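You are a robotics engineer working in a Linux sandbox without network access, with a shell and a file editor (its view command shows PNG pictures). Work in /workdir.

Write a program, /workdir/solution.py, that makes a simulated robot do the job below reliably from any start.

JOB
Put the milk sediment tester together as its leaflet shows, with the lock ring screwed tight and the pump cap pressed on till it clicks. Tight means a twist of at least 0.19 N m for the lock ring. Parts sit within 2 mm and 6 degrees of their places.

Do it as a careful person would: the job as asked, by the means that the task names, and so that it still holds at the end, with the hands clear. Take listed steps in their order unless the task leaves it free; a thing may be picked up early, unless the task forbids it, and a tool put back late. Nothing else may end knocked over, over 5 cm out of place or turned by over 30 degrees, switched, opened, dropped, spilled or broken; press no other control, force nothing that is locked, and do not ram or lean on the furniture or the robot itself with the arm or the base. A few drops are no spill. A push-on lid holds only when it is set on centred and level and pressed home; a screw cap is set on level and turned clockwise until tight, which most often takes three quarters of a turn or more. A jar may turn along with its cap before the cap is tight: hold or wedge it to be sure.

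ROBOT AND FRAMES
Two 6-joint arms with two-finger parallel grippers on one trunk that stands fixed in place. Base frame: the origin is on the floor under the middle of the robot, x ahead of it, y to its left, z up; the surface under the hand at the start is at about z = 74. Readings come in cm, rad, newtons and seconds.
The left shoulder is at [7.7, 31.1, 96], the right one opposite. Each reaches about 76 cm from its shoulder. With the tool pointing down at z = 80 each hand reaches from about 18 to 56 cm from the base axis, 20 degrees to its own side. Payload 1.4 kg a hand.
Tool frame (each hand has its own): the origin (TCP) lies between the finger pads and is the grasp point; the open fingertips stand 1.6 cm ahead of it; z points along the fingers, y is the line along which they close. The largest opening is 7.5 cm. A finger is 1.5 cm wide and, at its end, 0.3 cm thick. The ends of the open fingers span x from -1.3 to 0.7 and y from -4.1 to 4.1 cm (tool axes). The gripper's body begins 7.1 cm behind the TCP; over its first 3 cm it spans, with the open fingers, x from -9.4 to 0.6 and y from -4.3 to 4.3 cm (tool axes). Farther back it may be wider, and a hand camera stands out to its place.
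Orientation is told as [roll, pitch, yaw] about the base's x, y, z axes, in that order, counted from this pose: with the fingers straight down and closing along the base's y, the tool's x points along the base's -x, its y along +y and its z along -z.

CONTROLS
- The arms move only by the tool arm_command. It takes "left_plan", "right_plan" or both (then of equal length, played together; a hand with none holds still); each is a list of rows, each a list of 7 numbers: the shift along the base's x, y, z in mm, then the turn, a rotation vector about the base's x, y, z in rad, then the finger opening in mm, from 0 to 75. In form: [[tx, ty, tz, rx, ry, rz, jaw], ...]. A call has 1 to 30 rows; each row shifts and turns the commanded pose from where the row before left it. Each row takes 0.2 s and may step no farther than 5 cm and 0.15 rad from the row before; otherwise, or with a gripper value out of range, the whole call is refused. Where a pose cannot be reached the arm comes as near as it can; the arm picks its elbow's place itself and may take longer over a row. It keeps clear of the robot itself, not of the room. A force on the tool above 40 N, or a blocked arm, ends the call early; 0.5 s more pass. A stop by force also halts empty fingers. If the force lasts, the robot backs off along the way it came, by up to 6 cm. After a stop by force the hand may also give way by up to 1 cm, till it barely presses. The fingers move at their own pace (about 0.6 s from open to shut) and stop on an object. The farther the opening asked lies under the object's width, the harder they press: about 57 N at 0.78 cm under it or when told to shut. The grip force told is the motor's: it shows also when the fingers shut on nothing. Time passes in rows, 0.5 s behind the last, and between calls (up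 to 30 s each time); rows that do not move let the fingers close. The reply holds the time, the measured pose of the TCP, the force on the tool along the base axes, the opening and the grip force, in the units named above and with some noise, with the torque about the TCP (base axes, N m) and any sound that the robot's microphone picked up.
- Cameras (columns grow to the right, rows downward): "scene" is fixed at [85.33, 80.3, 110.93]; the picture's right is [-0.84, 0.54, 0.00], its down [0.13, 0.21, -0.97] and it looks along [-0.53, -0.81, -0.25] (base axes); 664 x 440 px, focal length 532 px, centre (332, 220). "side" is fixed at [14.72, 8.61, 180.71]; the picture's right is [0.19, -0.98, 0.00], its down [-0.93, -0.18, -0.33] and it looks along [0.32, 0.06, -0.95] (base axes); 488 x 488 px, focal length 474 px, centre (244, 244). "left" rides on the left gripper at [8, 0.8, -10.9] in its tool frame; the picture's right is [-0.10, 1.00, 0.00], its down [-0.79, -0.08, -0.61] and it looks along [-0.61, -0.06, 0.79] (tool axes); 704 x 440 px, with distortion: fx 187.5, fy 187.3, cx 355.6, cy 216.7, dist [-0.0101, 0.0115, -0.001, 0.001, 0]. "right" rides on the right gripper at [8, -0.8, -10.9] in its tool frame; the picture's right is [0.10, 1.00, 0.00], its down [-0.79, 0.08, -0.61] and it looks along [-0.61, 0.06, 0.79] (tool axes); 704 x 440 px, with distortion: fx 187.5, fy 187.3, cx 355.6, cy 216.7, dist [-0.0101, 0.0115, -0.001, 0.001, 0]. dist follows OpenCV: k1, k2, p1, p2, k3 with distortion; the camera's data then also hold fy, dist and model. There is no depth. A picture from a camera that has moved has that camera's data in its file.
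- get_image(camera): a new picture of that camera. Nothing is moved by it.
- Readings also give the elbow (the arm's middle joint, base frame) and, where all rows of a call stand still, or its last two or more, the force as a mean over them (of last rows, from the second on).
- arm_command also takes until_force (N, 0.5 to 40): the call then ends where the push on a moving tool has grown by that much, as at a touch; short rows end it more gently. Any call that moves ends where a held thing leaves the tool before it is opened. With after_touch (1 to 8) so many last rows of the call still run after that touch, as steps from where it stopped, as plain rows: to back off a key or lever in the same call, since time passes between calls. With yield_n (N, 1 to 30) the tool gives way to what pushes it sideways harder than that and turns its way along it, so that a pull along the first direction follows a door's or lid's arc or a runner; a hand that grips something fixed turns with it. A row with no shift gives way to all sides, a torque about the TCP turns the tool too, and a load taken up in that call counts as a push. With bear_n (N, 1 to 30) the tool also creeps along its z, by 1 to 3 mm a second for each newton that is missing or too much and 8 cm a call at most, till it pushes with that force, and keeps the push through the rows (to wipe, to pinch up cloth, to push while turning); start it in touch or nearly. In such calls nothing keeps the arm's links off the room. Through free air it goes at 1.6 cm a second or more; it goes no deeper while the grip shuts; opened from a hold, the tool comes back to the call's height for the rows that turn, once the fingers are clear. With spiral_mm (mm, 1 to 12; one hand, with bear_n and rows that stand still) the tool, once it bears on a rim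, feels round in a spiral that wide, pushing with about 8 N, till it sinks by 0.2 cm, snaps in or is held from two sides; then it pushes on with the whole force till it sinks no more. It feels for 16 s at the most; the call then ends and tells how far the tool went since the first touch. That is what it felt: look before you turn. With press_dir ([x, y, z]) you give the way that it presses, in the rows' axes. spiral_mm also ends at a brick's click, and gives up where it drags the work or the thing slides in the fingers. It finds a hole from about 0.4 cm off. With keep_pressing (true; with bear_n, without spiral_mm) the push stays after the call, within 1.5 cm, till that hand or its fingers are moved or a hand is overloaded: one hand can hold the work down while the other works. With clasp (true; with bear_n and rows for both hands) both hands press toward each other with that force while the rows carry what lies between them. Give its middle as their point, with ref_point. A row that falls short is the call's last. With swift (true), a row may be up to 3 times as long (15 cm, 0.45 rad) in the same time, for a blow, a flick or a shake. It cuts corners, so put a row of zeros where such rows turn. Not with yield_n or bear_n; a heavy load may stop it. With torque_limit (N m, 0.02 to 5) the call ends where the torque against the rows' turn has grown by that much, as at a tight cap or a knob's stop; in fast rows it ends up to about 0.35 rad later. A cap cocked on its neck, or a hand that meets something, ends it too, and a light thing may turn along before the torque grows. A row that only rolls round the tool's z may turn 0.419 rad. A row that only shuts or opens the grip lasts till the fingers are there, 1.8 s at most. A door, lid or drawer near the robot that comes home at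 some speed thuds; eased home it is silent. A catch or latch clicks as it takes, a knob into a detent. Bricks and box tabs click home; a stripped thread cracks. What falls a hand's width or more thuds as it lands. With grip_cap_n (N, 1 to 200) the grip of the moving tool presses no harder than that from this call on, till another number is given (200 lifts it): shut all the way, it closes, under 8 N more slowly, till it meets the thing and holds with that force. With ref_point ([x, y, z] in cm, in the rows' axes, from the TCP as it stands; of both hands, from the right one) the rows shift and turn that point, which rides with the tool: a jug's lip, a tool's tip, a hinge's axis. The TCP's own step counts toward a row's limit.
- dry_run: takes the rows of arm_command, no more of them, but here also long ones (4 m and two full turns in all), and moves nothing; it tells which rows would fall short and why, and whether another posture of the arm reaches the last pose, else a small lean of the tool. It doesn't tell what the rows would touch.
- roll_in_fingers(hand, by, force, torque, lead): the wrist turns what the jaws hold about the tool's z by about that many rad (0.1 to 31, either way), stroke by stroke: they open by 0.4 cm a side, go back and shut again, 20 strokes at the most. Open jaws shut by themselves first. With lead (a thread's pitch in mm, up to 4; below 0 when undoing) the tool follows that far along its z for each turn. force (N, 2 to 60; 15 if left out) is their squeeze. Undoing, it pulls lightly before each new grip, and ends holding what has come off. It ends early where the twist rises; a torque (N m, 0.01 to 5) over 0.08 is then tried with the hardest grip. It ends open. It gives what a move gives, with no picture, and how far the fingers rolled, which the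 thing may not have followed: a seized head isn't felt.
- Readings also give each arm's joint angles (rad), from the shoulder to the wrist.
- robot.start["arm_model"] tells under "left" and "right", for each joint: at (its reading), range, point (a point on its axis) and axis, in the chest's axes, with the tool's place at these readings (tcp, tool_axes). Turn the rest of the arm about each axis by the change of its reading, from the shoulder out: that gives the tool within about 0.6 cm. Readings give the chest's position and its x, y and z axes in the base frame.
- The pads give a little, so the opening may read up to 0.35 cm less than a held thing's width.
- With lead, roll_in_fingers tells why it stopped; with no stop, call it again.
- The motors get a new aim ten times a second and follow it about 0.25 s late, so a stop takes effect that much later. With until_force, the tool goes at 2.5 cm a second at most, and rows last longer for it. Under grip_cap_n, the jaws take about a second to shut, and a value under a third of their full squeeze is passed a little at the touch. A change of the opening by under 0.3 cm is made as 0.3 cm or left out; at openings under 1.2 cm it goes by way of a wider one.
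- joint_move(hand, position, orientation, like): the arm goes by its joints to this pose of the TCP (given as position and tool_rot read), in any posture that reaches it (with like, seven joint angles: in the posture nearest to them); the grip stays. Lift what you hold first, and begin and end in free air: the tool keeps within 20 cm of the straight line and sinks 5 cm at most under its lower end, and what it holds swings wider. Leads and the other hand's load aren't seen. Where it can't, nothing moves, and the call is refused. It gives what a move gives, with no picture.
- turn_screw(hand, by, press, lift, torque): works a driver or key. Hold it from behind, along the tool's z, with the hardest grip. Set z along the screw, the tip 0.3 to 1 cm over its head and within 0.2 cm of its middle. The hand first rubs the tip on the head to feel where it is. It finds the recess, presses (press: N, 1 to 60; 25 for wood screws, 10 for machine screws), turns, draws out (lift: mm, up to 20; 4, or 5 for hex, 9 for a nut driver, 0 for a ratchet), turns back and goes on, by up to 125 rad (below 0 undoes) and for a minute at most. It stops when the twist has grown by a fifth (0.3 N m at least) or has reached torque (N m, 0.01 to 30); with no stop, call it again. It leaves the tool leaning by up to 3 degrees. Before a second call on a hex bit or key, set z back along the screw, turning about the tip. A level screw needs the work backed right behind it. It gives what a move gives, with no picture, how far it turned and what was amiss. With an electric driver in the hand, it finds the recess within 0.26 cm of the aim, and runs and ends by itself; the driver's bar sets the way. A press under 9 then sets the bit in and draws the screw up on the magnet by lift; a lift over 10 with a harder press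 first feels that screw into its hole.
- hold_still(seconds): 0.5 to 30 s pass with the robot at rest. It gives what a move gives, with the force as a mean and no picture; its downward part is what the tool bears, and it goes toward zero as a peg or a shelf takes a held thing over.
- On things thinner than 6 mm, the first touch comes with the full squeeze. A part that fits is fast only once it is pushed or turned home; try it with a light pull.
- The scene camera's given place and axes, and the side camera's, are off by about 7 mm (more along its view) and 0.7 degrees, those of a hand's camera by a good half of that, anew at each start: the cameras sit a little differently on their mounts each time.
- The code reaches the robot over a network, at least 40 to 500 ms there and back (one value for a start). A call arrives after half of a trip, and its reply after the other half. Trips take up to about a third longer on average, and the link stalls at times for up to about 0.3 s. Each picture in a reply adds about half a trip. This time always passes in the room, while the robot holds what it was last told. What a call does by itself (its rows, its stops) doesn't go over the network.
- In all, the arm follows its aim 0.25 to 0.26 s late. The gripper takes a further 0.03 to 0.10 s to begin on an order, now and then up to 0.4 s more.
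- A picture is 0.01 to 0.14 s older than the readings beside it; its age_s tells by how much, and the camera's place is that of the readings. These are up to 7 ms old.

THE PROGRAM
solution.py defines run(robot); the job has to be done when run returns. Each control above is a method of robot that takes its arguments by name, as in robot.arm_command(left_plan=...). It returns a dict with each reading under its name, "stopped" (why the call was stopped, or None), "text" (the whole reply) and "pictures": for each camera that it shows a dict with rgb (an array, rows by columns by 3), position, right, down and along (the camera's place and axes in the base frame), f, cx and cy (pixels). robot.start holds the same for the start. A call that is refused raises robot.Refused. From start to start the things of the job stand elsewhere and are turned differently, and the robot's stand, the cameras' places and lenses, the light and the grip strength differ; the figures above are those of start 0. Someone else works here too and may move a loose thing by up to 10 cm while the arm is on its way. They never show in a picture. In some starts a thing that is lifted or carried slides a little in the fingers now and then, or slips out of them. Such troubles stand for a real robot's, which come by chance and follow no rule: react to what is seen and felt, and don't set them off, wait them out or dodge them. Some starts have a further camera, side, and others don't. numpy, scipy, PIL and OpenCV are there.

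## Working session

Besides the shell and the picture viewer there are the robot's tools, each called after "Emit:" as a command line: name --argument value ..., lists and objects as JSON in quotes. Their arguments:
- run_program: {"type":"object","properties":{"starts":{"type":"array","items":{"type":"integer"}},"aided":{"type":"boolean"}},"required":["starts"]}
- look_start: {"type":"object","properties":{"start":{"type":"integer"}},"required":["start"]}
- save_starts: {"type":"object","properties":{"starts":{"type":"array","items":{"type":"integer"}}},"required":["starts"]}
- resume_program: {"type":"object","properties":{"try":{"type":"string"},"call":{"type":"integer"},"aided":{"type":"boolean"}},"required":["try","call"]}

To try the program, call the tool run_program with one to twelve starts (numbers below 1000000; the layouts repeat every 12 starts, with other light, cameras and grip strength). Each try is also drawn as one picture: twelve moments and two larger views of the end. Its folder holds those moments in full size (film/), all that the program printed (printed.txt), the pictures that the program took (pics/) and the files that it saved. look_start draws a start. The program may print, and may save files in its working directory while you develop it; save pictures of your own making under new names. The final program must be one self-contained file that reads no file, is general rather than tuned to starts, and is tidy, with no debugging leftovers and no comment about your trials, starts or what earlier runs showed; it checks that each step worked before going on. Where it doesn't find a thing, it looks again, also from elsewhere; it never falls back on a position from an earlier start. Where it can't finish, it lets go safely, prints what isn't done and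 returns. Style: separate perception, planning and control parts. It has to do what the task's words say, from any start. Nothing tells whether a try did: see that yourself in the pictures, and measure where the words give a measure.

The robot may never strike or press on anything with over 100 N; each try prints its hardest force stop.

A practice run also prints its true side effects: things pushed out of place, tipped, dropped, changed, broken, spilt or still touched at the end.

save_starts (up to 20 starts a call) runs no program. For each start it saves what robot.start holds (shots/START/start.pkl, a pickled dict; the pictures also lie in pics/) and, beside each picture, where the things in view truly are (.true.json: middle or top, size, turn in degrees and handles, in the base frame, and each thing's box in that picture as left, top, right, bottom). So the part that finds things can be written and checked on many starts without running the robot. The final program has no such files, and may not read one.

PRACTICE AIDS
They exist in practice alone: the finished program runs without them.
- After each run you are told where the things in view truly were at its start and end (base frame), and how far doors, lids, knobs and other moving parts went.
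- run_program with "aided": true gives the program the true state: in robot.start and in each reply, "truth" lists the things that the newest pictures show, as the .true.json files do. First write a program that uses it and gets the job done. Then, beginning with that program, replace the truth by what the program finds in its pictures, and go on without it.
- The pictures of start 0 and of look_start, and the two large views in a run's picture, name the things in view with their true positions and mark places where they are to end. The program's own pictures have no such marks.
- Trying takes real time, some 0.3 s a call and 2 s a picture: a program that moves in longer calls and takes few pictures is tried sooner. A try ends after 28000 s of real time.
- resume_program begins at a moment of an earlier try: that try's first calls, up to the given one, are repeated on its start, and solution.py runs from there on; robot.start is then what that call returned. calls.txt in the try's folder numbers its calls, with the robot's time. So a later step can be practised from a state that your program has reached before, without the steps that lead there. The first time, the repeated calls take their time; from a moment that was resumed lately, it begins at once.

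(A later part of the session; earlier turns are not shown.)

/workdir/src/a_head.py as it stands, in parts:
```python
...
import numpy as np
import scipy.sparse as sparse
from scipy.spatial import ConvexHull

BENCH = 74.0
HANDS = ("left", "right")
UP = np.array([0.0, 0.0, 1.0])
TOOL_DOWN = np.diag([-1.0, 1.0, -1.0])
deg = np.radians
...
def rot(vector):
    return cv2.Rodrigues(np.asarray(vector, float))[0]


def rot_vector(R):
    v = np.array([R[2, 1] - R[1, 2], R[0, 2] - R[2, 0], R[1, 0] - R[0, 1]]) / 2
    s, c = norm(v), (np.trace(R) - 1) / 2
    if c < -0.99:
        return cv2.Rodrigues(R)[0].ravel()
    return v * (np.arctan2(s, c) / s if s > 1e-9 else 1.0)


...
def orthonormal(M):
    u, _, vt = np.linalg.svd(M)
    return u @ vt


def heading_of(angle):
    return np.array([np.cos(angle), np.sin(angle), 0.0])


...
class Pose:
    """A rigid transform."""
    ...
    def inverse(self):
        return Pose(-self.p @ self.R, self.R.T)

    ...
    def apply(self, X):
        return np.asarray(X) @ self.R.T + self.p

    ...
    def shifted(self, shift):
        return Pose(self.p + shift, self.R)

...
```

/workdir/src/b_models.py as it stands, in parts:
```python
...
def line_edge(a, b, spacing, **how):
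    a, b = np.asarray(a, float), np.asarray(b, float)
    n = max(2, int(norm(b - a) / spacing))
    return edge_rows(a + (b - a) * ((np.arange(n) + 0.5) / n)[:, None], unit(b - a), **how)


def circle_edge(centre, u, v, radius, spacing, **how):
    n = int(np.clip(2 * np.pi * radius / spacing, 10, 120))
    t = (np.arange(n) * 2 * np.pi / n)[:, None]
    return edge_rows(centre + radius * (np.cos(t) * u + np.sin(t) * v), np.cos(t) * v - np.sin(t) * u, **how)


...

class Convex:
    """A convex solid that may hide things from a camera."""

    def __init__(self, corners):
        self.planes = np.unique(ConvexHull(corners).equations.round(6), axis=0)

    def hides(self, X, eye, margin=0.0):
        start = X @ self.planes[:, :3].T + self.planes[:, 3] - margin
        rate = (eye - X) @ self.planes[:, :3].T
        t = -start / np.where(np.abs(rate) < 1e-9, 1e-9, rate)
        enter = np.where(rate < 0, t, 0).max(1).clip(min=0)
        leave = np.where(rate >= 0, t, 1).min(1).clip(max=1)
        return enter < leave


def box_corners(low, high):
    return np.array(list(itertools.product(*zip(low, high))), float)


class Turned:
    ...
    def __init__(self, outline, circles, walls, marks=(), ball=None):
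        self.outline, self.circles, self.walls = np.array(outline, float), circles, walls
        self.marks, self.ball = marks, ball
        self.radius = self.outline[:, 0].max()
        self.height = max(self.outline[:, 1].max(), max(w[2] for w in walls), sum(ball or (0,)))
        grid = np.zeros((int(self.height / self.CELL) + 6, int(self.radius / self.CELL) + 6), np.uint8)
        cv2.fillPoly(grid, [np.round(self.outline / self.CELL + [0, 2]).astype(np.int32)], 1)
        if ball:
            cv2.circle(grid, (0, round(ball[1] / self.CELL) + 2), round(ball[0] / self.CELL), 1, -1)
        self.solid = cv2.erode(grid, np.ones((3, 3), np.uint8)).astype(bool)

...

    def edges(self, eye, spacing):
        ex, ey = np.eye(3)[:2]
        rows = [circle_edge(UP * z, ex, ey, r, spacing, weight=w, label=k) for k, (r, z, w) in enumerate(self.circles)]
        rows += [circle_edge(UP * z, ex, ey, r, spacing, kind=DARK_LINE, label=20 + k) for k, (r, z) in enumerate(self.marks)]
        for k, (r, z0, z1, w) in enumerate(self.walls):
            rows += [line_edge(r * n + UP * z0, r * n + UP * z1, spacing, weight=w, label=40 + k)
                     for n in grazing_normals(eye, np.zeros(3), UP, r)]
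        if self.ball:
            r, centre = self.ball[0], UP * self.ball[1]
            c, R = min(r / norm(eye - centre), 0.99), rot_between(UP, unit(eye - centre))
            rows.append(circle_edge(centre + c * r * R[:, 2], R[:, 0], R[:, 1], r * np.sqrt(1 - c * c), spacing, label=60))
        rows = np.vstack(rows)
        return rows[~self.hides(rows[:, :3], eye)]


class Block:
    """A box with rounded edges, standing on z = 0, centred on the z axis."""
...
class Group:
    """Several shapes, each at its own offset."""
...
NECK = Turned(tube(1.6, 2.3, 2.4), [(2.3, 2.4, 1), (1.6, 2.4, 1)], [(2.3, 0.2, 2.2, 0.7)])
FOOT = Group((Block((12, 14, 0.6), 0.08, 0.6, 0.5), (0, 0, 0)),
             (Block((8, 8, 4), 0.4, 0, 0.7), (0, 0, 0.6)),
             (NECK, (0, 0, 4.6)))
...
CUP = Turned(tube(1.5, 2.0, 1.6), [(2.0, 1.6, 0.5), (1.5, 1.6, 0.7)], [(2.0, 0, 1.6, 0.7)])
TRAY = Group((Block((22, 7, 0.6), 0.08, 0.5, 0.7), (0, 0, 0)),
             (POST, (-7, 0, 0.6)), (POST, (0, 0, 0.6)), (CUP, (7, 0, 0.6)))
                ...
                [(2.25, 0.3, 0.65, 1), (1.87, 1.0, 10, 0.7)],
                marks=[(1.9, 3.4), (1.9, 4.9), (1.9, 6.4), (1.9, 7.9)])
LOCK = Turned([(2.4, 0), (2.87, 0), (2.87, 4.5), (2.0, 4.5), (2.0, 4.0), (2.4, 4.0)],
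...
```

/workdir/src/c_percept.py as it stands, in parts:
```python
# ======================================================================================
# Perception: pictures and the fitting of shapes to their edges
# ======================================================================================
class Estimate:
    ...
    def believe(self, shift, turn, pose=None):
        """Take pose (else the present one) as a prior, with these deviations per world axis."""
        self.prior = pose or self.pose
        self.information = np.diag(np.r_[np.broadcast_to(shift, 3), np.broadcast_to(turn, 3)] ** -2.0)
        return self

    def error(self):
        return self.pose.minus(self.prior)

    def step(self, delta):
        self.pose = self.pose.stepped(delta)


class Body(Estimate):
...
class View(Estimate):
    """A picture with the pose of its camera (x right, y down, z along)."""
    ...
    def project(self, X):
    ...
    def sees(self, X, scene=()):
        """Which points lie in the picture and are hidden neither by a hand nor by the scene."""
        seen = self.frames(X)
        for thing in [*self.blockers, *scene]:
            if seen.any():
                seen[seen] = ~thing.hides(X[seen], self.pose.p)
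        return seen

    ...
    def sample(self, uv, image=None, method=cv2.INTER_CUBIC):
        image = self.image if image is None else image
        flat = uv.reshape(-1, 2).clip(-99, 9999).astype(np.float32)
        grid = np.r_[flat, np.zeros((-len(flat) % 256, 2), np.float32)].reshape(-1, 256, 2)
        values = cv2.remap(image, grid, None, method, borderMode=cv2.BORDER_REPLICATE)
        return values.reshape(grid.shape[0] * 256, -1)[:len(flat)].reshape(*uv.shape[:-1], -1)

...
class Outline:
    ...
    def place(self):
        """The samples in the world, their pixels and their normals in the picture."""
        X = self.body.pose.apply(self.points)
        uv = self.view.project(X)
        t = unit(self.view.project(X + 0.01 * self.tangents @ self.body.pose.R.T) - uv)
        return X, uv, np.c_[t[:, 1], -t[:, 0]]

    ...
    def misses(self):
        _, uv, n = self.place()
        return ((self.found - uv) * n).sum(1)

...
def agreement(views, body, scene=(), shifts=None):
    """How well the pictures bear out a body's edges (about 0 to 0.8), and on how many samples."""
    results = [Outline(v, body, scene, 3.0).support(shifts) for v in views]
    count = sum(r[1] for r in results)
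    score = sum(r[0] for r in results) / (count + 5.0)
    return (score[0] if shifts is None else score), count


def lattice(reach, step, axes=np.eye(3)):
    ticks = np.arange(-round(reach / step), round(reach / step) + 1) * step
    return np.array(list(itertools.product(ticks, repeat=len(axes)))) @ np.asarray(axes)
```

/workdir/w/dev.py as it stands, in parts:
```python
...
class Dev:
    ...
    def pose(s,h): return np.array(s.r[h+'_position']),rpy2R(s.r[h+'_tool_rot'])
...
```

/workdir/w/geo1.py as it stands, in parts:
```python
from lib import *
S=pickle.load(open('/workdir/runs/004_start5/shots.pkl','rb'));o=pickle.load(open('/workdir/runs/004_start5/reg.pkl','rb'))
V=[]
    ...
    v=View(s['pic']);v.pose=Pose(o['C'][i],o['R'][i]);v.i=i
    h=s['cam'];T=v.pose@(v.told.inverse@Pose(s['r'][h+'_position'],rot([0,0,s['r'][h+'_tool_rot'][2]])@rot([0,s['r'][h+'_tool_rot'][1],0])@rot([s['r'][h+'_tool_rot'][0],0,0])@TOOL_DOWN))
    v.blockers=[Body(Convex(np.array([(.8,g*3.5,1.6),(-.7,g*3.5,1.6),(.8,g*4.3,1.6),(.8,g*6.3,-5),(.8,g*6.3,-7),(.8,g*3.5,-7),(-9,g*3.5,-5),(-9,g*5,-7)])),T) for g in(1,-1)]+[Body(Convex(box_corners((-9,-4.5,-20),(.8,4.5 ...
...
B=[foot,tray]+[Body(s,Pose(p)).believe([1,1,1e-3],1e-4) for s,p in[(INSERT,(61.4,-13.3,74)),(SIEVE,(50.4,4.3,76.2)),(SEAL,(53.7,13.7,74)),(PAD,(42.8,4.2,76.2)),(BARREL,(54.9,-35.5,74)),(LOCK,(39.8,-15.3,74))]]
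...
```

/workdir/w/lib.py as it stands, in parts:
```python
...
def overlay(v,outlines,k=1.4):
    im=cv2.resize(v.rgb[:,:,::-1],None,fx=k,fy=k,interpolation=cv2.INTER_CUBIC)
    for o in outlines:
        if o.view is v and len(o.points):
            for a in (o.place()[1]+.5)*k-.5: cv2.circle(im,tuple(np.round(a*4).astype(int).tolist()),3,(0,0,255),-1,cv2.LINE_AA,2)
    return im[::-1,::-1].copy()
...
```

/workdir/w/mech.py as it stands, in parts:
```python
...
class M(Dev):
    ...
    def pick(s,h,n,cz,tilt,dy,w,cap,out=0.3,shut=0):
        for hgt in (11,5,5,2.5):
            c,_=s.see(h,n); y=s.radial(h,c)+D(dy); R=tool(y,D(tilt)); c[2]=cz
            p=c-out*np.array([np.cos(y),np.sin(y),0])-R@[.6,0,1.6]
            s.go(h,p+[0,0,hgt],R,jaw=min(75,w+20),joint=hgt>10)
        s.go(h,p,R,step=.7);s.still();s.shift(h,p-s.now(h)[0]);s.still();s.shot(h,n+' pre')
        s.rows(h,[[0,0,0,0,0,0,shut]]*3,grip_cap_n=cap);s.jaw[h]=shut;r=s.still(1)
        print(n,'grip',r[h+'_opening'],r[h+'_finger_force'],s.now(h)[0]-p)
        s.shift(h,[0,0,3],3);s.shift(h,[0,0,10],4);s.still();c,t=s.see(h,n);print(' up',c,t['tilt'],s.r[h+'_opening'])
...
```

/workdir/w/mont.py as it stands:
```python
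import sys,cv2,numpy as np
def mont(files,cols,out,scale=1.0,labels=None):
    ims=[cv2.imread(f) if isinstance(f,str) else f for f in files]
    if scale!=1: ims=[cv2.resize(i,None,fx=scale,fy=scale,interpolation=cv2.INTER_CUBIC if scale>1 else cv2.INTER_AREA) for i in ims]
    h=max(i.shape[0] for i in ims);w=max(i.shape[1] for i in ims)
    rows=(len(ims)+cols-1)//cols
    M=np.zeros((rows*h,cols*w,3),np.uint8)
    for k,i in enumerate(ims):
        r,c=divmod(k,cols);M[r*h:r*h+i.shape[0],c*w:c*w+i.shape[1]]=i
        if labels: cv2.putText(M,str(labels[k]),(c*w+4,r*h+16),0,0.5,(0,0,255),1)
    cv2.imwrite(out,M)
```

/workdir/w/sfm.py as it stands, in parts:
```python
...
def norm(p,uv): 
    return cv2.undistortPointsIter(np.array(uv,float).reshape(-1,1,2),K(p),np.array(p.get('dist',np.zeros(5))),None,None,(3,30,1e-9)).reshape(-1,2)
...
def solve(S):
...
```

View /workdir/w/a.png

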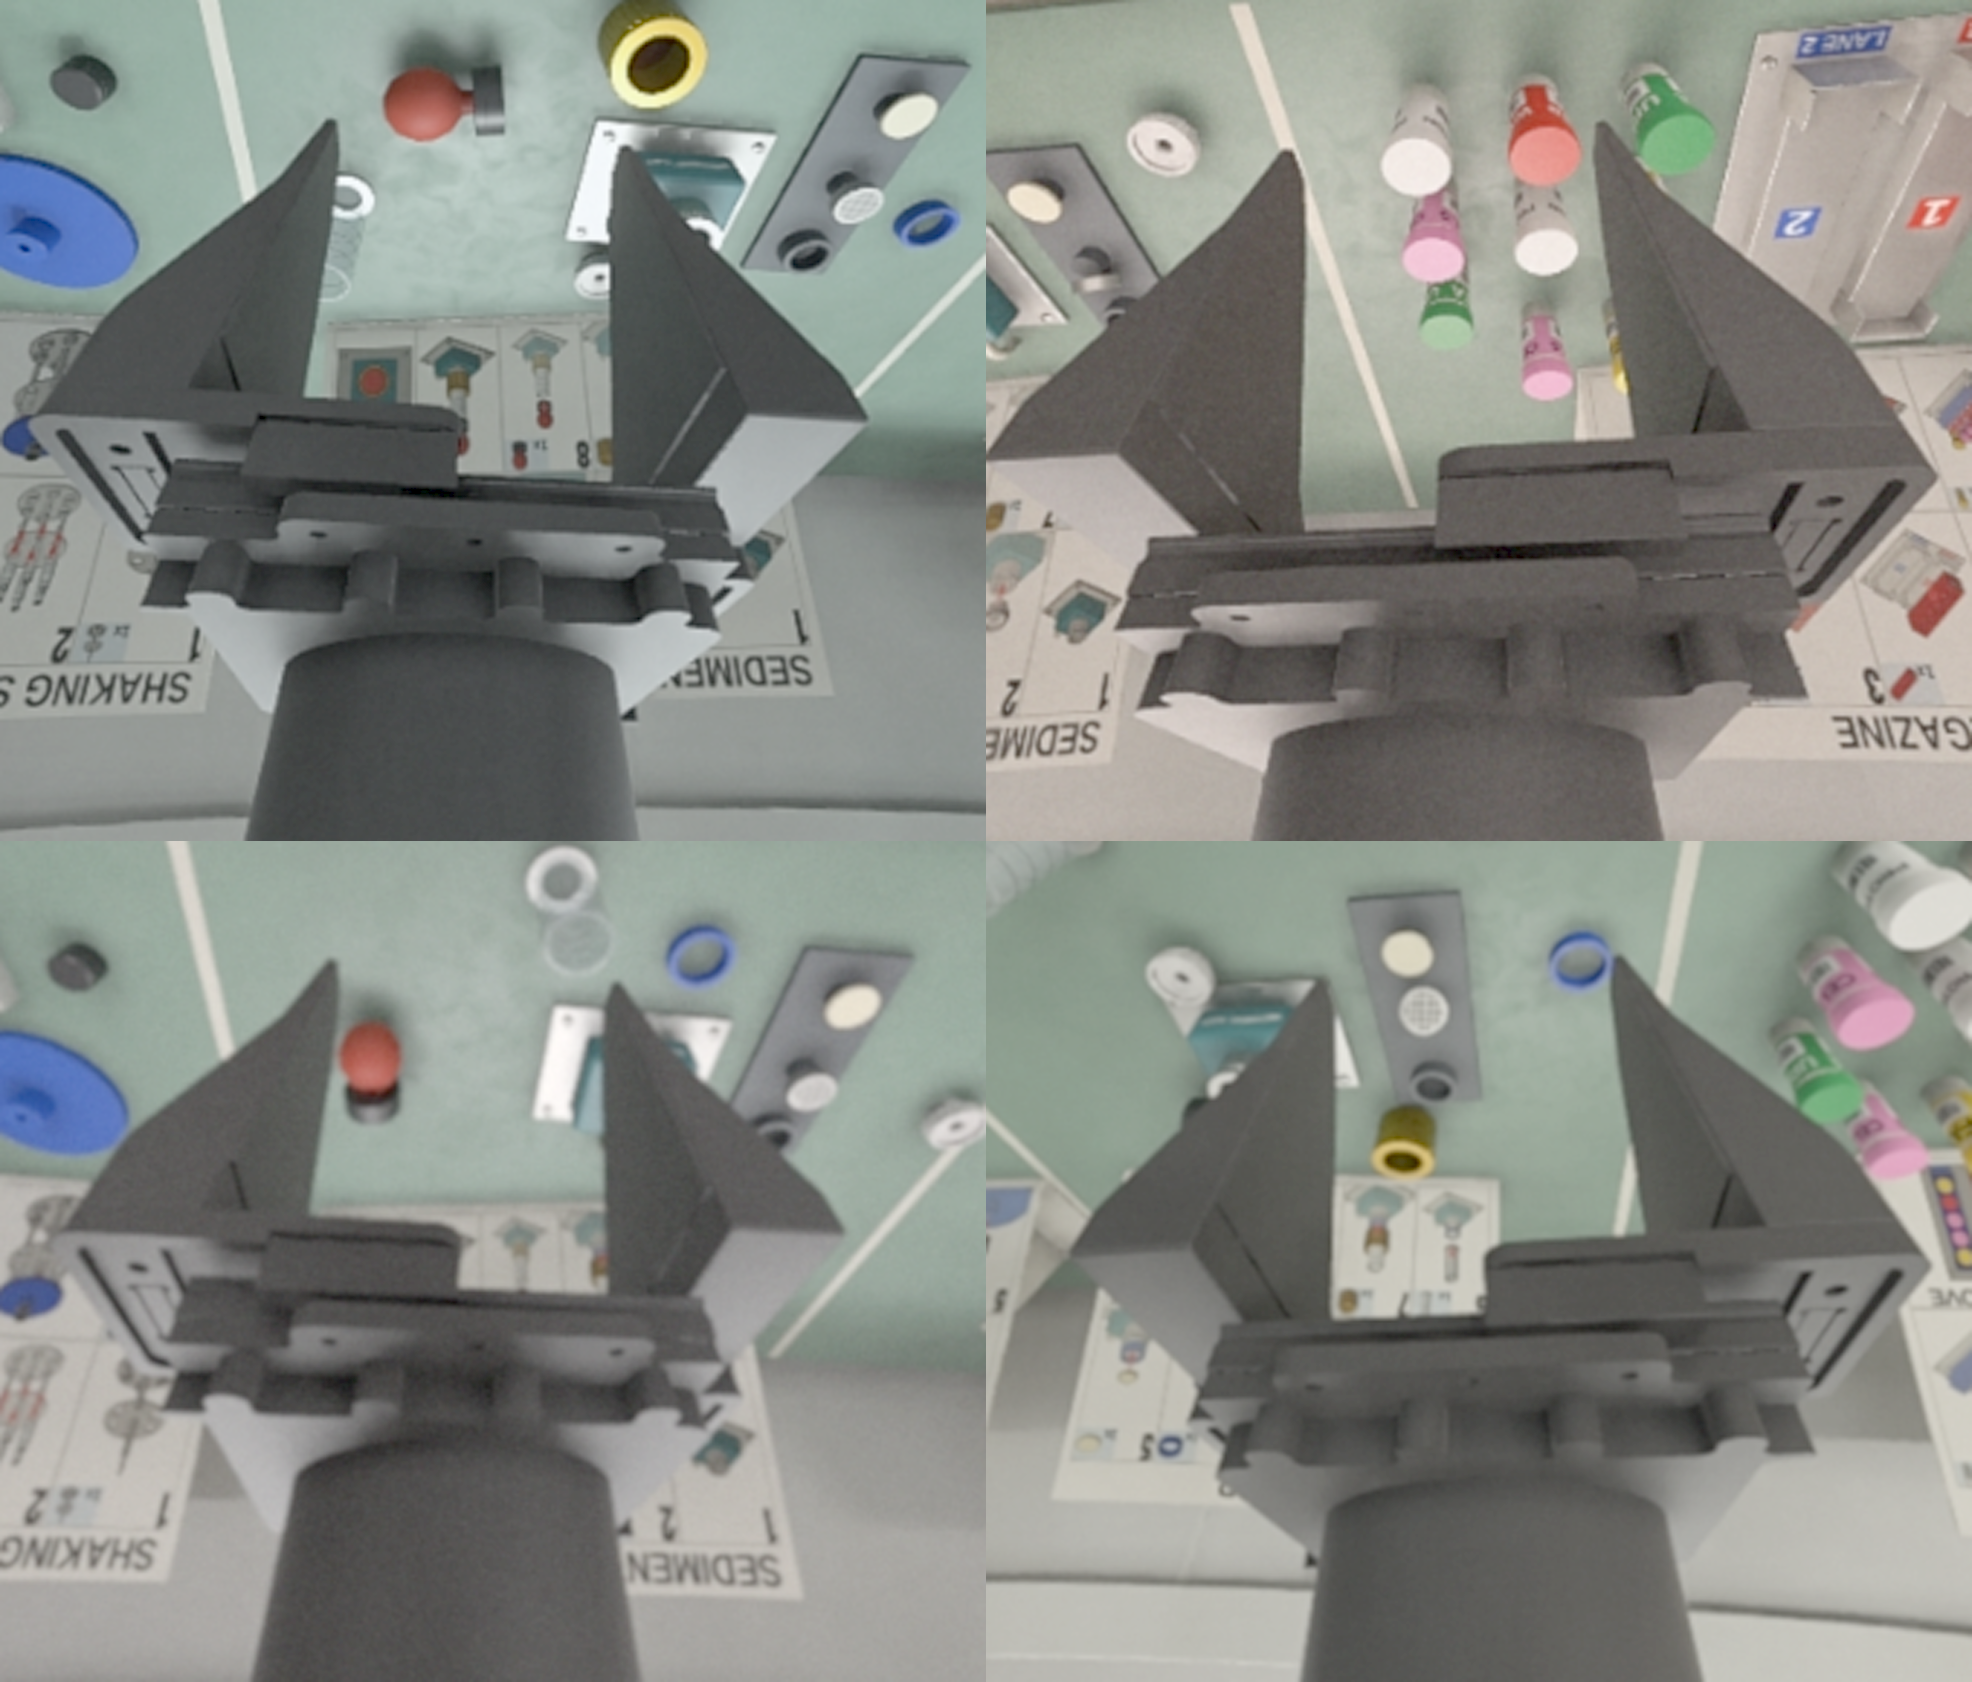

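```bash
cd /workdir; cat > w/fing.py <<'EOF'
from lib import *
def tcp(r,h):
    a=r[h+'_tool_rot'];return Pose(r[h+'_position'],rot([0,0,a[2]])@rot([0,a[1],0])@rot([a[0],0,0])@TOOL_DOWN)
S=pickle.load(open('/workdir/runs/004_start5/shots.pkl','rb'))
for h in HANDS:
    M=np.array([(tcp(s['r'],h).inverse@View(s['pic']).pose).p for s in S if s['cam']==h]);print(h,M.mean(0),M.std(0))
ZO=np.array([1.5,1.0,0.3,-0.7,-1.7,-2.7,-3.7,-4.6,-5.4,-6.0]);ZB=np.array([1.5,0.8,0,-1,-2,-3])
P=np.r_[np.interp(-ZO,[-1.6,-.5,1,3,5,6.3],[.15,.4,.65,1.4,2.2,2.3]),np.interp(-ZB,[-1.6,3.7],[-.5,-5.5]),1.6]
class F:
    def __init__(s,w): s.w=w
    def hides(s,X,eye): return np.zeros(len(X),bool)
    def edges(s,eye,sp):
        rows=[]
        for g in (1,-1):
            O=np.c_[0*ZO+.6,g*(s.w/2+P[:10]),ZO];B=np.c_[P[10:16],0*ZB+g*s.w/2,ZB]
            rows+=[line_edge(a,b,.12,label=k) for k,(a,b) in enumerate(zip(O,O[1:]))]+[line_edge(a,b,.12,label=10+k) for k,(a,b) in enumerate(zip(B,B[1:]))]
            rows.append(line_edge((.6,g*(s.w/2+.03),P[16]),(.6,g*(s.w/2+.12),P[16]),1,label=16))
        return np.vstack(rows)
D=[]
for s in range(20):
    st=pickle.load(open(f'/workdir/shots/{s}/start.pkl','rb'))
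    for h in HANDS:
        v=View(st['pictures'][h]);v.pose=Pose((8,.8 if h=='left' else -.8,-10.93),(tcp(st,h).inverse@v.pose).R);v.believe(.35,.007);v.h=h
        D.append((v,Body(F(st[h+'_opening']),Pose())))
for it in range(9):
    H=np.eye(17)*1e-3;g=np.zeros(17);sc=[];outs=[]
    for v,b in D:
        if it in(0,2):
            v.pose=v.prior;L=lattice(1.05,.15);s,_=agreement([v],b,shifts=L);v.pose=v.pose.shifted(-L[(s-.01*(L**2).sum(1)).argmax()])
        o=fit([v],[b],[v],(4,3) if it<4 else (2,1.5))[0];outs.append(o)
        X,uv,n=o.place();m=o.misses();w=o.trust/(1+(m/(1.5 if it<4 else .5))**2)**2;J=np.zeros((len(X),17))
        for k in range(17):
            d=np.zeros((len(X),3));l=o.label
            if k<10: d[:,1]=np.sign(X[:,1])*np.interp(-X[:,2],-ZO,np.eye(10)[k])*(l<10)
            elif k<16: d[:,0]=np.interp(-X[:,2],-ZB,np.eye(6)[k-10])*(l>=10)*(l<16)
            else: d[:,2]=l==16
            J[:,k]=((v.project(X+.01*d)-uv)*n).sum(1)/.01
        a=np.stack([((v.project(X+0.01*e)-uv)*n).sum(1) for e in np.eye(3)],1)/.01;C=np.c_[-a,-np.cross(X-v.pose.p,a)]
        w=w/.36;Hc=C.T@(C*w[:,None])+v.information;B=J.T@(C*w[:,None]);gc=C.T@(m*w)-v.information@v.error()
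        H+=J.T@(J*w[:,None])-B@np.linalg.solve(Hc,B.T);g+=J.T@(m*w)-B@np.linalg.solve(Hc,gc);sc.append(np.median(np.abs(m)))
    P0=np.r_[np.zeros(16),1.6-P[16]];H[16,16]+=1e3;g[16]+=1e3*P0[16]
    P=P+np.linalg.solve(H+np.eye(17)*20,g).clip(-.3,.3);print(it,P,np.median(sc),max(sc))
E=np.array([v.error() for v,b in D]);print(E.mean(0)*[10,10,10,57,57,57],E.std(0)*[10,10,10,57,57,57]);print(E[10:12]*[10,10,10,57,57,57],np.sqrt(np.diag(D[0][0].covariance))*[10,10,10,57,57,57])
I=[]
for k in(11,4):
    v=D[k][0];im=overlay(v,outs,5)[::-1,::-1][160*5:320*5,190*5:530*5];I.append((255*(im/255.)**.6).astype(np.uint8))
mont(I,1,'/workdir/w/a.png')
EOF
cd w; python fing.py
```

```text
left [  8.04   0.79 -10.95] [0.02 0.02 0.02]
right [  7.9   -0.74 -10.96] [0.02 0.04 0.03]
0 [ 0.25  0.35  0.47  0.63  0.97  1.4   1.81  2.19  2.38  2.41 -0.71 -1.39 -2.01 -2.65 -3.6  -4.54  1.62] 0.3613637066294143 0.4378738964858097
1 [ 0.24  0.33  0.46  0.61  0.96  1.39  1.81  2.18  2.39  2.4  -0.81 -1.48 -2.08 -2.73 -3.35 -4.24  1.63] 0.17622802248675296 0.28712862977020437
2 [ 0.22  0.31  0.44  0.59  0.93  1.36  1.78  2.15  2.36  2.36 -0.87 -1.55 -2.15 -2.78 -3.44 -4.1   1.61] 0.11850362660812463 0.17519378066540148
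3 [ 0.22  0.3   0.43  0.59  0.92  1.35  1.77  2.14  2.36  2.34 -0.87 -1.55 -2.15 -2.79 -3.44 -4.09  1.6 ] 0.11829154092160617 0.16392182649586245
4 [ 0.21  0.3   0.43  0.59  0.93  1.36  1.77  2.14  2.38  2.37 -0.85 -1.52 -2.13 -2.76 -3.41 -4.06  1.59] 0.11283770144244261 0.15735790831016028
5 [ 0.21  0.3   0.43  0.59  0.92  1.35  1.77  2.14  2.39  2.38 -0.83 -1.5  -2.11 -2.75 -3.4  -4.05  1.58] 0.1144660445921408 0.15298149762402496
6 [ 0.21  0.3   0.43  0.59  0.92  1.35  1.77  2.14  2.4   2.38 -0.8  -1.47 -2.09 -2.73 -3.38 -4.03  1.57] 0.11412628092753031 0.1536896318943604
7 [ 0.21  0.3   0.43  0.59  0.92  1.35  1.76  2.14  2.41  2.39 -0.78 -1.45 -2.08 -2.71 -3.37 -4.02  1.56] 0.11328248304433565 0.15303372220291633
8 [ 0.21  0.3   0.43  0.59  0.91  1.35  1.76  2.13  2.41  2.39 -0.76 -1.43 -2.06 -2.69 -3.35 -4.    1.55] 0.11226234604324041 0.15695490612422774
[-0.05  0.81  1.52 -0.12  0.14 -0.03] [3.33 2.18 3.98 0.2  0.18 0.2 ]
[[ 1.83 -2.56  5.82 -0.22  0.12 -0.08]
 [-0.27  0.72  3.42  0.2  -0.22 -0.36]] [0.25 0.79 0.31 0.15 0.14 0.28]
```

View /workdir/w/a.png

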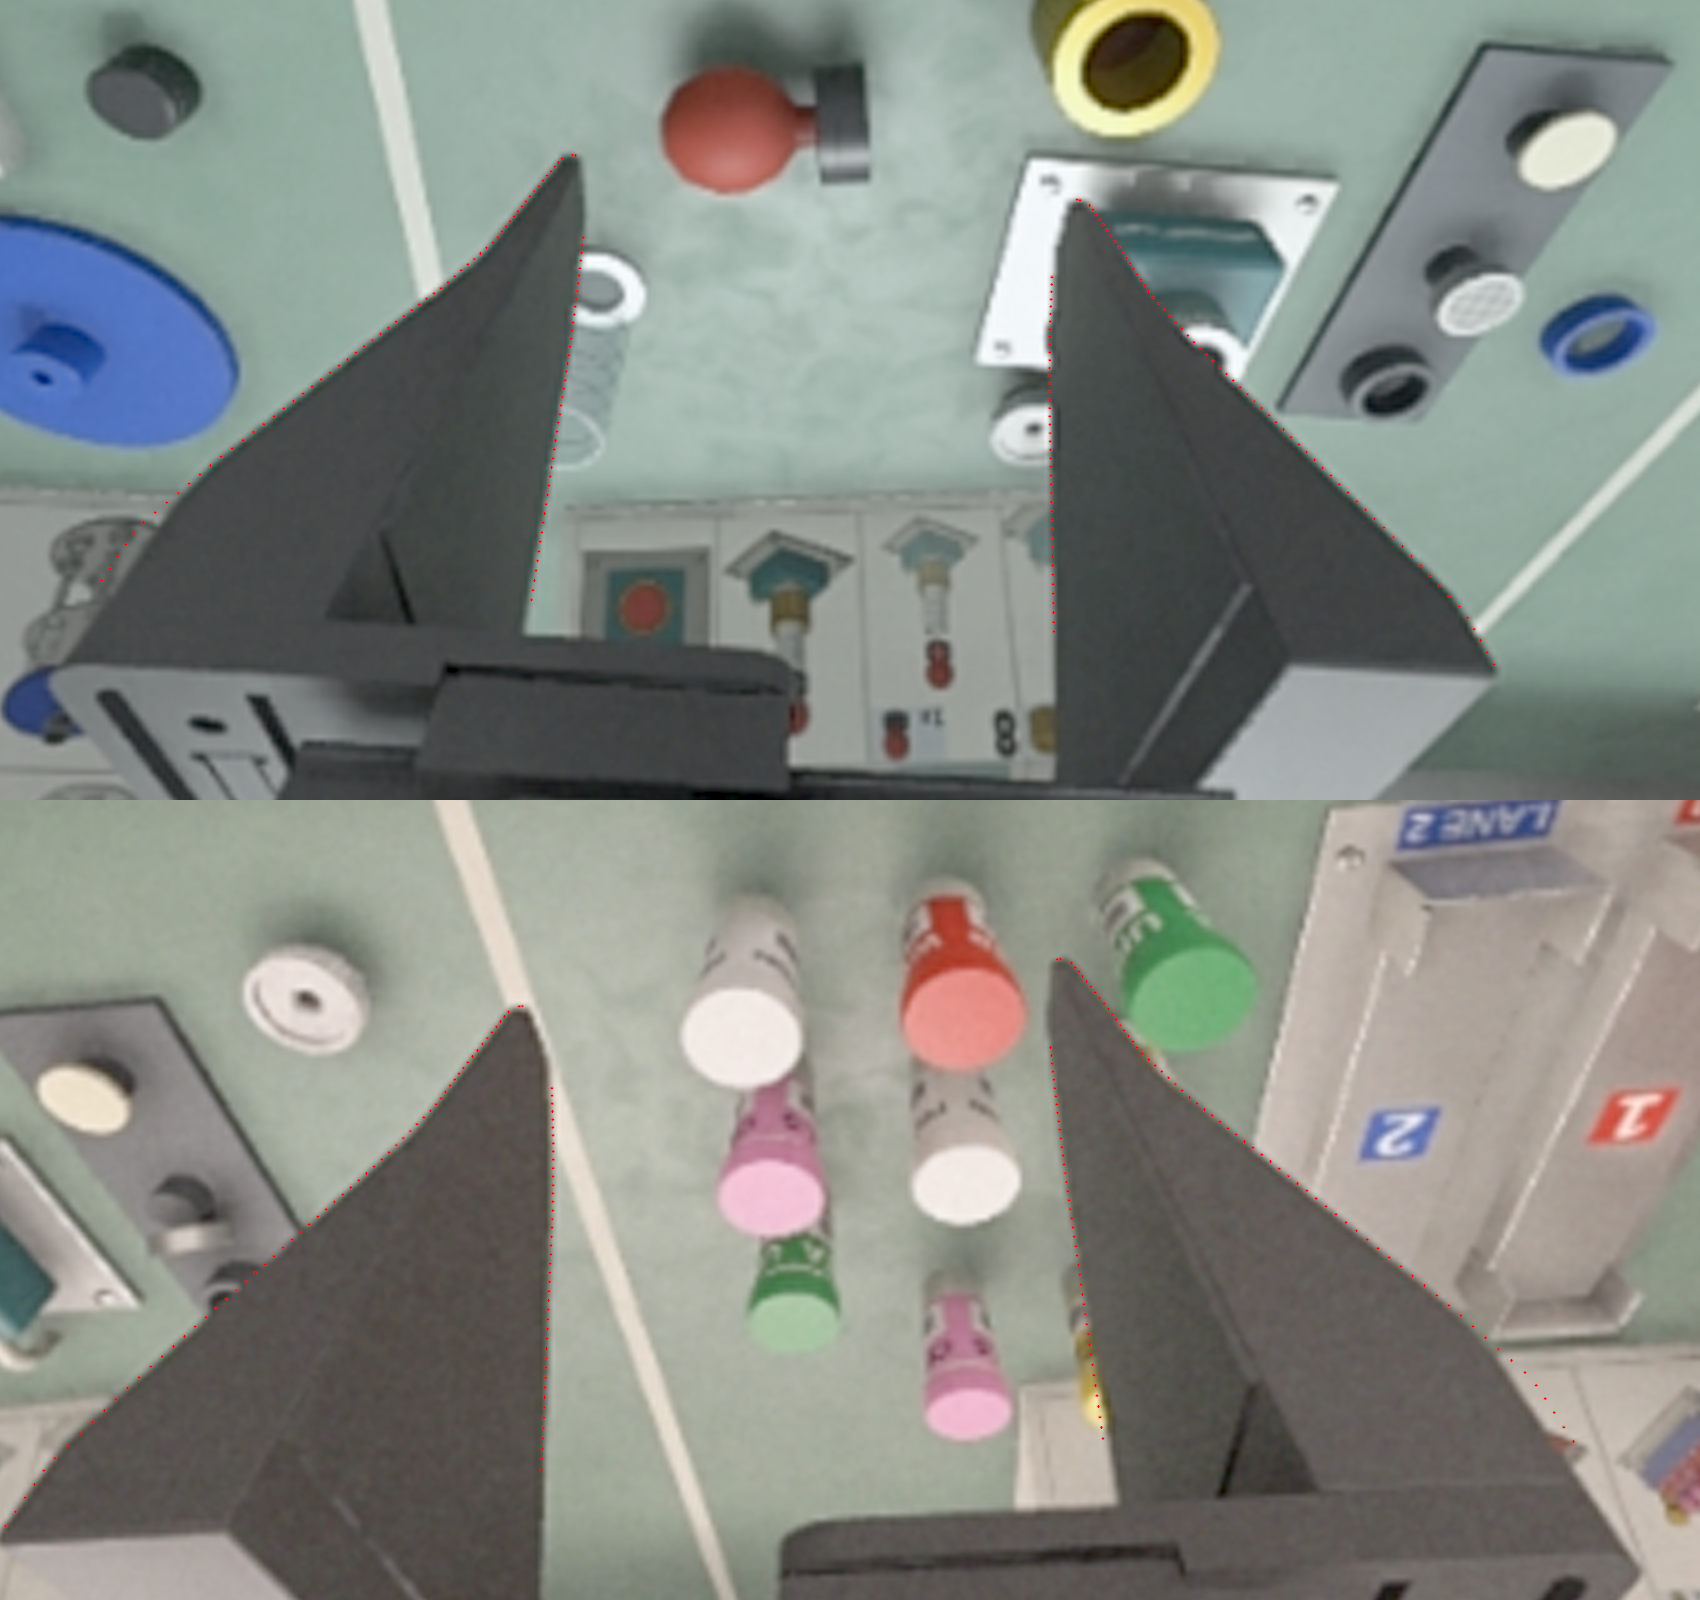

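```bash
cd /workdir/w; cat > geo2.py <<'EOF'
exec(open('/workdir/w/geo1.py').read().split("outs=fit(")[0])
def foot_shape(px,py,ph,bx,bh,rd): return Group((Block((px,py,ph),0.08,0.6,0.5),(0,0,0)),(Block((bx,bx,bh-ph),rd,0,0.7),(0,0,ph)),(NECK,(0,0,4.6)))
fit(V,B,B,(4,3,2))
def sc(b,sh,dist=30):
    x=Body(sh,b.pose);return agreement([v for v in V if norm(v.pose.p-b.pose.p)<dist],x,[o for o in B if o is not b])[0]
bar=B[6];near=[v for v in V if norm(v.pose.p-bar.pose.p)<30];R=[]
for z in np.arange(2,9.5,.05):
    t=0
    for v in near:
        e=circle_edge(UP*z,*np.eye(3)[:2],1.88,.1);X=bar.pose.apply(e[:,:3]);k=v.sees(X)
        if k.any(): t+=v.sample(v.project(X[k]),v.image-cv2.GaussianBlur(v.image,(0,0),1.5)).sum()
    R.append((t,z))
R=np.array(R);print([round(R[i,1],2) for i in range(1,len(R)-1) if R[i,0]<min(R[i-1,0],R[i+1,0]) and R[i,0]<.4*R[:,0].min()])
from scipy.optimize import minimize
def opt(b,f,x0,st,name):
    x=np.array(x0,float)
    for s in (1,.5,.25,.12):
        for rep in range(2):
          for k in range(len(x)):
            c=[x+np.eye(len(x))[k]*st[k]*s*m for m in(-2,-1,0,1,2)];x=c[int(np.argmax([sc(b,f(*y)) for y in c]))]
        b.shape=f(*x);fit(V,[b],[b],(2,1.5),scene=B)
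    print(name,x,sc(b,b.shape),b.pose.p)
opt(B[0],foot_shape,(12,14,.65,8,4.55,.4),(.1,.1,.08,.1,.1,.1),'foot')
opt(B[1],lambda a,b,c,x,y:Group((Block((a,b,c),0.08,0.5,0.7),(x,y,0)),(POST,(-7,0,0.6)),(POST,(0,0,0.6)),(CUP,(7,0,0.6))),(21.5,8,.6,0,0),(.3,.3,.08,.1,.1),'tray')
print((B[0].pose.inverse@B[1].pose).p)
EOF
time python geo2.py
```

```text
[np.float64(3.85), np.float64(5.35), np.float64(6.9), np.float64(8.4)]
foot [11.8  13.71  0.91  8.17  4.37  0.62] 0.8054951857765492 [51.97 -9.98 74.  ]
tray [20.86  8.11  0.76  0.   -0.07] 0.7280747626502345 [50.05  4.1  74.  ]
[-1.93 14.08  0.  ]
real	0m52.536s
user	0m49.903s
sys	0m0.731s
```

```bash
cd /workdir; python - <<'EOF'
s=open('src/a_head.py').read()
s=s.replace('''import scipy.sparse as sparse
from scipy.spatial import ConvexHull
''','''from scipy.sparse import coo_matrix
from scipy.sparse.csgraph import connected_components
from scipy.spatial import ConvexHull
''')
s=s[:s.index('def heading_of')]+'''def axis_rot(k, angle):
    """The rotation about axis k (0, 1, 2 for x, y, z), for one angle or an array of them."""
    c, s, i, j = np.cos(angle), np.sin(angle), (k + 1) % 3, (k + 2) % 3
    R = np.zeros(np.shape(angle) + (3, 3))
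    R[..., k, k], R[..., i, i], R[..., j, j], R[..., j, i], R[..., i, j] = 1, c, c, s, -s
    return R


def tool_axes(heading, tilt, lean=0.0):
    """Tool axes with the fingers tilted from straight down toward heading, and leaning sideways."""
    return axis_rot(2, heading) @ axis_rot(1, -tilt) @ axis_rot(0, lean) @ TOOL_DOWN


def heading_of(v):
    return np.arctan2(v[..., 1], v[..., 0])


def level(heading):
    """The horizontal unit vector with this heading."""
    return axis_rot(2, heading)[..., 0]


def wrapped(angle):
    return (angle + np.pi) % (2 * np.pi) - np.pi


def combinations(*values):
    """Every combination of the given values, as one flat array for each of them."""
    return [a.ravel() for a in np.meshgrid(*values, indexing="ij")]


def lattice(reach, step, axes=np.eye(3)):
    ticks = np.arange(-round(reach / step), round(reach / step) + 1) * step
    return np.array(combinations(*[ticks] * len(axes))).T @ np.asarray(axes)


def times(R, v):
    return (R @ np.asarray(v, float)[..., None])[..., 0]


class Pose:
    """A rigid transform, or an array of them."""

    def __init__(self, p=(0, 0, 0), R=np.eye(3)):
        self.p, self.R = np.array(p, float), np.array(R, float)

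    def __matmul__(self, other):
        return Pose(self.p + times(self.R, other.p), self.R @ other.R)

    def __getitem__(self, index):
        return Pose(self.p[index], self.R[index])

    @property
    def inverse(self):
        return Pose(-self.p @ self.R, self.R.T)

    @property
    def axis(self):
        return self.R[..., 2]

    def apply(self, X):
        if self.R.ndim == 2:
            return np.asarray(X) @ self.R.T + self.p
        return X @ self.R.swapaxes(1, 2) + self.p[:, None]

    def local(self, X):
        return (np.asarray(X) - self.p) @ self.R

    def shifted(self, shift):
        return Pose(self.p + shift, self.R)

    def turned(self, R, about):
        return Pose(about + times(R, self.p - about), R @ self.R)

    def stepped(self, step):
        return Pose(self.p + step[:3], rot(step[3:]) @ self.R)

    def minus(self, other):
        """The step (shift, rotation vector) that leads from other to this pose."""
        return np.r_[self.p - other.p, rot_vector(self.R @ other.R.T)]


class Failure(Exception):
    """A step that did not work out."""
'''
open('src/a_head.py','w').write(s)
s=open('src/c_percept.py').read()
s=s[:s.index('\n\ndef lattice')]
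open('src/c_percept.py','w').write(s)

s=open('src/b_models.py').read()
s=s.replace('''    def edges(self, eye, spacing):
        ex, ey = np.eye(3)[:2]''','''    def gap(self, X):
        """Distance of points from the body, taken as solid within its walls."""
        r, z = np.hypot(X[..., 0], X[..., 1]), X[..., 2]
        gaps = [outside(np.stack([r - radius, np.maximum(z0 - z, z - z1)], -1)) for radius, z0, z1 in self.drums]
        if self.ball:
            gaps.append(np.hypot(r, z - self.ball[1]) - self.ball[0])
        return np.min(gaps, 0)

    def edges(self, eye, spacing):
        ex, ey = np.eye(3)[:2]''')
s=s.replace('''    def edges(self, eye, spacing):
        rows, core''','''    def gap(self, X):
        return outside(np.abs(X - self.centre) - self.half)

    def edges(self, eye, spacing):
        rows, core''')
s=s.replace('''    def edges(self, eye, spacing):
        parts = []''','''    def gap(self, X):
        return np.min([shape.gap(X - offset) for shape, offset in self.members], 0)

    def edges(self, eye, spacing):
        parts = []''')
s=s.replace('''class Convex:''','''def outside(excess):
    """Signed distance from a box, given how far a point lies beyond each pair of its faces."""
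    return norm(excess.clip(min=0), axis=-1) + excess.max(-1).clip(max=0)


class Convex:''')
s=s.replace('''        grid = np.zeros((int(self.height''','''        self.drums = [w[:3] for w in walls]
        grid = np.zeros((int(self.height''')
s=s.replace("marks=[(1.9, 3.4), (1.9, 4.9), (1.9, 6.4), (1.9, 7.9)]","marks=[(1.88, 3.87 + 1.5 * k) for k in range(4)]")
s=s.replace("Block((12, 14, 0.6), 0.08, 0.6, 0.5), (0, 0, 0))","Block((11.85, 13.8, 0.85), 0.08, 0.6, 0.5), (0, 0, 0))").replace("Block((8, 8, 4), 0.4, 0, 0.7), (0, 0, 0.6)","Block((8.1, 8.1, 3.6), 0.55, 0, 0.7), (0, 0, 0.85)")
s=s.replace("Block((22, 7, 0.6), 0.08, 0.5, 0.7)","Block((21, 8, 0.7), 0.08, 0.5, 0.7)")
s+='''

def beads(*knots):
    """Overlapping spheres (x, y, z, r) along a line through the given ones."""
    rows = [np.array(knots[0], float)[None]]
    for a, b in zip(np.array(knots, float), np.array(knots[1:], float)):
        n = int(np.ceil(norm(b[:3] - a[:3]) / (0.35 + 0.6 * (a[3] + b[3]))))
        rows.append(np.linspace(a, b, n + 1)[1:])
    return np.vstack(rows)


class Gripper:
    """The hand at one opening, in its tool frame."""
    CORNER = np.array([0.6, 0.0, 1.6])  # of a fingertip, on the side of the camera
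    THICKNESS = [(1.5, 0.21), (0.3, 0.43), (-0.7, 0.59), (-1.7, 0.91), (-4.6, 2.13)]  # (z, y) of a finger's front
    BACK = [(1.5, -0.76), (0.8, -1.43), (0.0, -2.06), (-3.0, -4.0)]  # (z, x) of a finger's slanted edge
    FINGER = np.vstack([beads((0.48, 0, 1.48, 0.12), (0.3, 0, -0.7, 0.3), (-0.6, 0, -5.6, 1.2), (-8.2, 0, -5.9, 1.2)),
                        beads((0, 0, 1.48, 0.12), (-0.6, 0, 1.48, 0.12), (-2.4, 0, -0.8, 0.3), (-5.6, 0, -4.2, 0.8)),
                        beads((-0.8, 0, 0, 0.25), (-3.0, 0, -4.0, 0.9))])
    BODY = np.vstack([*(beads((-0.9, y, -8.3, 1.5), (-7.9, y, -8.3, 1.5)) for y in (-3, 0, 3)),
                      beads((-4.4, 0, -12, 3), (-4.4, 0, -17, 3)),
                      beads((0, 0, -12, 0.7), (7, 0, -12, 0.7)), [(8.7, 0, -11.8, 1.7)]])

    def __init__(self, opening):
        self.half = h = opening / 2
        tip = [(0.6, 0, 1.6), (0.6, 0.22, 1.6), (-0.8, 0, 1.6), (-0.8, 0.22, 1.6)]
        neck = [(0.6, 0, -0.7), (0.6, 0.6, -0.7), (-2.7, 0, -0.7), (-2.7, 0.6, -0.7)]
        root = [(0.6, 2.4, -5.2), (-5.5, 0, -3.7), *box_corners((-9.2, 0, -7), (0.6, 2.4, -5.2))]
        self.pieces = [Convex((np.array(piece) + (0, h, 0)) * (1, side, 1)) for piece in (tip + neck, neck + root) for side in (1, -1)]
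        self.pieces += [Convex(box_corners((-9.4, -4.6, -9.5), (0.7, 4.6, -5.7))), Convex(box_corners((-7.3, -3, -22), (-1.5, 3, -9)))]
        finger = self.FINGER + np.outer(h + self.FINGER[:, 3], (0, 1, 0, 0))
        self.spheres = np.vstack([finger, finger * (1, -1, 1, 1), self.BODY])
        self.spheres[:, 3] += np.minimum(0.07 * norm(self.spheres[:, [0, 2]] - (0, 1.6), axis=1), 0.8)

    def hides(self, X, eye, margin=0.1):
        return np.any([piece.hides(X, eye, margin) for piece in self.pieces], 0)

    def edges(self, eye, spacing):
        """The fingers' outline as the hand's own camera sees it."""
        rows = []
        for side in (1, -1):
            for line in ([(0.6, self.half + t, z) for z, t in self.THICKNESS], [(x, self.half, z) for z, x in self.BACK]):
                line = np.array(line) * (1, side, 1)
                rows += [line_edge(a, b, spacing) for a, b in zip(line, line[1:])]
        return np.vstack(rows)


class Arm:
    """Kinematics of one arm: a swivel, three parallel hinges, a sideways hinge and a roll."""
    STIFFNESS = np.array([80, 80, 80, 10, 10, 10.0])  # N m per rad

    def __init__(self, model, chest):
        used = [0, 1, 3, 4, 5, 6]
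        at, point = np.array(model["at"])[used], np.array(model["point"])[used] + chest
        self.limits = np.array(model["range"])[used]
        self.base = point[0] * (1, 1, 0)
        tool = Pose(np.array(model["tcp"]) + chest, orthonormal(np.array(model["tool_axes"]).T))
        wrist = point[5] + ((point[4] - point[5]) @ tool.axis) * tool.axis
        self.wrist_in_tool = tool.local(wrist)
        chain = np.array([((p - self.base) @ level(at[0]), p[2]) for p in (*point[1:4], wrist)])
        self.shoulder, links = chain[0], np.diff(chain, axis=0)
        self.lengths = norm(links, axis=1)
        self.slants = wrapped(np.arctan2(*links.T) - np.cumsum(at[1:4]))

    def joint_points(self, q):
        """Shoulder, elbow, the wrist's hinge and the wrist's middle."""
        angles = np.cumsum(q[..., 1:4], -1) + self.slants
        links = self.lengths[:, None] * np.stack([np.sin(angles), np.cos(angles)], -1)
        chain = self.shoulder + np.concatenate([0 * links[..., :1, :], np.cumsum(links, -2)], -2)
        return self.base + chain[..., :1] * level(q[..., :1]) + chain[..., 1:] * UP

    def hinge_axes(self, q):
        return axis_rot(2, q[..., 0]) @ axis_rot(1, q[..., 1:4].sum(-1) - np.pi)

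    def forward(self, q):
        R = self.hinge_axes(q) @ axis_rot(0, np.pi / 2 - q[..., 4]) @ axis_rot(2, -q[..., 5]) @ TOOL_DOWN
        return Pose(self.joint_points(q)[..., 3, :] - times(R, self.wrist_in_tool), R)

    def inverse(self, pose):
        """Joint angles for the pose, with the elbow up; out of reach they have the arm stretched."""
        wrist = pose.p + times(pose.R, self.wrist_in_tool) - self.base
        swivel = heading_of(wrist)
        M = axis_rot(2, -swivel) @ pose.R @ TOOL_DOWN
        pitch = np.arctan2(M[..., 0, 2], M[..., 2, 2]) + np.pi
        upper, fore, last = self.lengths
        r = np.hypot(wrist[..., 0], wrist[..., 1]) - self.shoulder[0] - last * np.sin(pitch + self.slants[2])
        z = wrist[..., 2] - self.shoulder[1] - last * np.cos(pitch + self.slants[2])
        bend = np.arccos(((r * r + z * z - upper ** 2 - fore ** 2) / (2 * upper * fore)).clip(-1, 1))
        lift = np.arctan2(r, z) - np.arctan2(fore * np.sin(bend), upper + fore * np.cos(bend))
        second, third = lift - self.slants[0], lift + bend - self.slants[1]
        return np.stack([swivel, second, third - second, pitch - third,
                         np.pi / 2 + np.arcsin(M[..., 1, 2].clip(-1, 1)), -np.arctan2(M[..., 1, 0], M[..., 1, 1])], -1)

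    def leeway(self, q):
        """How far the joints are from their nearest limit; the elbow must stay well bent."""
        to_limits = np.minimum(q - self.limits[:, 0], self.limits[:, 1] - q).min(-1)
        return np.minimum(to_limits, 0.5 * (q[..., 2] - deg(28)))

    def axes(self, q):
        hinge, points = self.hinge_axes(q), self.joint_points(q)
        return (np.array([UP, *[hinge[:, 1]] * 3, -hinge[:, 0], self.forward(q).axis]),
                np.array([self.base, *points, points[3]]))

    def jacobian(self, q, point):
        axes, through = self.axes(q)
        return np.vstack([np.cross(axes, point - through).T, axes.T])

    def weight_torques(self, q):
        """Roughly what the arm's own weight asks of each joint, in N m."""
        axes, through = self.axes(q)
        masses = [(1.0, through[1:3].mean(0), 1), (1.0, through[2:4].mean(0), 2), (0.4, through[3], 2),
                  (0.4, through[4], 4), (0.7, self.forward(q).apply((-4, 0, -10)), 5)]
        return sum(0.098 * mass * (np.cross(UP, at - through) * axes).sum(1) * (np.arange(6) <= last) for mass, at, last in masses)

    def link_spheres(self, q):
        """Spheres round the forearm and the wrist's motors: their middles and radii."""
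        _, elbow, hinge, wrist = np.moveaxis(self.joint_points(q), -2, 0)
        outward = self.hinge_axes(q)[..., 0]
        middles = [elbow + t * (hinge - elbow) for t in (0, 0.25, 0.5, 0.75, 1)] + [wrist + 3 * outward, wrist + 6 * outward]
        return np.stack(middles, -2), np.array([6, 6, 6, 6, 5.5, 4.2, 4.2])
'''
open('src/b_models.py','w').write(s)
EOF
cat > w/t1.py <<'EOF'
from lib import *
for run in('004','012','007'):
  S=pickle.load(open(f'/workdir/runs/{run}_start5/shots.pkl','rb'));st=pickle.load(open('/workdir/shots/5/start.pkl','rb'))
  for h in HANDS:
    A=Arm(st['arm_model'][h],np.array(st['chest position']));E=[]
    for s in S:
        r=s['r'];a=r[h+'_tool_rot'];T=Pose(r[h+'_position'],axis_rot(2,a[2])@axis_rot(1,a[1])@axis_rot(0,a[0])@TOOL_DOWN)
        q=A.inverse(T);assert norm(A.forward(q).minus(T))<1e-6;E.append(q-np.array(r[h+'_joint angles'])[[0,1,3,4,5,6]])
    print(run,h,np.degrees(np.mean(E,0)),np.degrees(np.std(E,0)))
print(A.wrist_in_tool,A.lengths,A.slants,A.shoulder,len(Gripper(7).spheres))
J=A.jacobian(q,T.p);print(np.abs(np.array([A.forward(q+1e-4*e).minus(A.forward(q))*1e4 for e in np.eye(6)]).T-J).max(),A.weight_torques(q))
EOF
cd w; python t1.py
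```

```text
Traceback (most recent call last):
  File "/workdir/w/t1.py", line 8, in <module>
    q=A.inverse(T);assert norm(A.forward(q).minus(T))<1e-6;E.append(q-np.array(r[h+'_joint angles'])[[0,1,3,4,5,6]])
                          ^^^^^^^^^^^^^^^^^^^^^^^^^^^^^^^^
AssertionError
```

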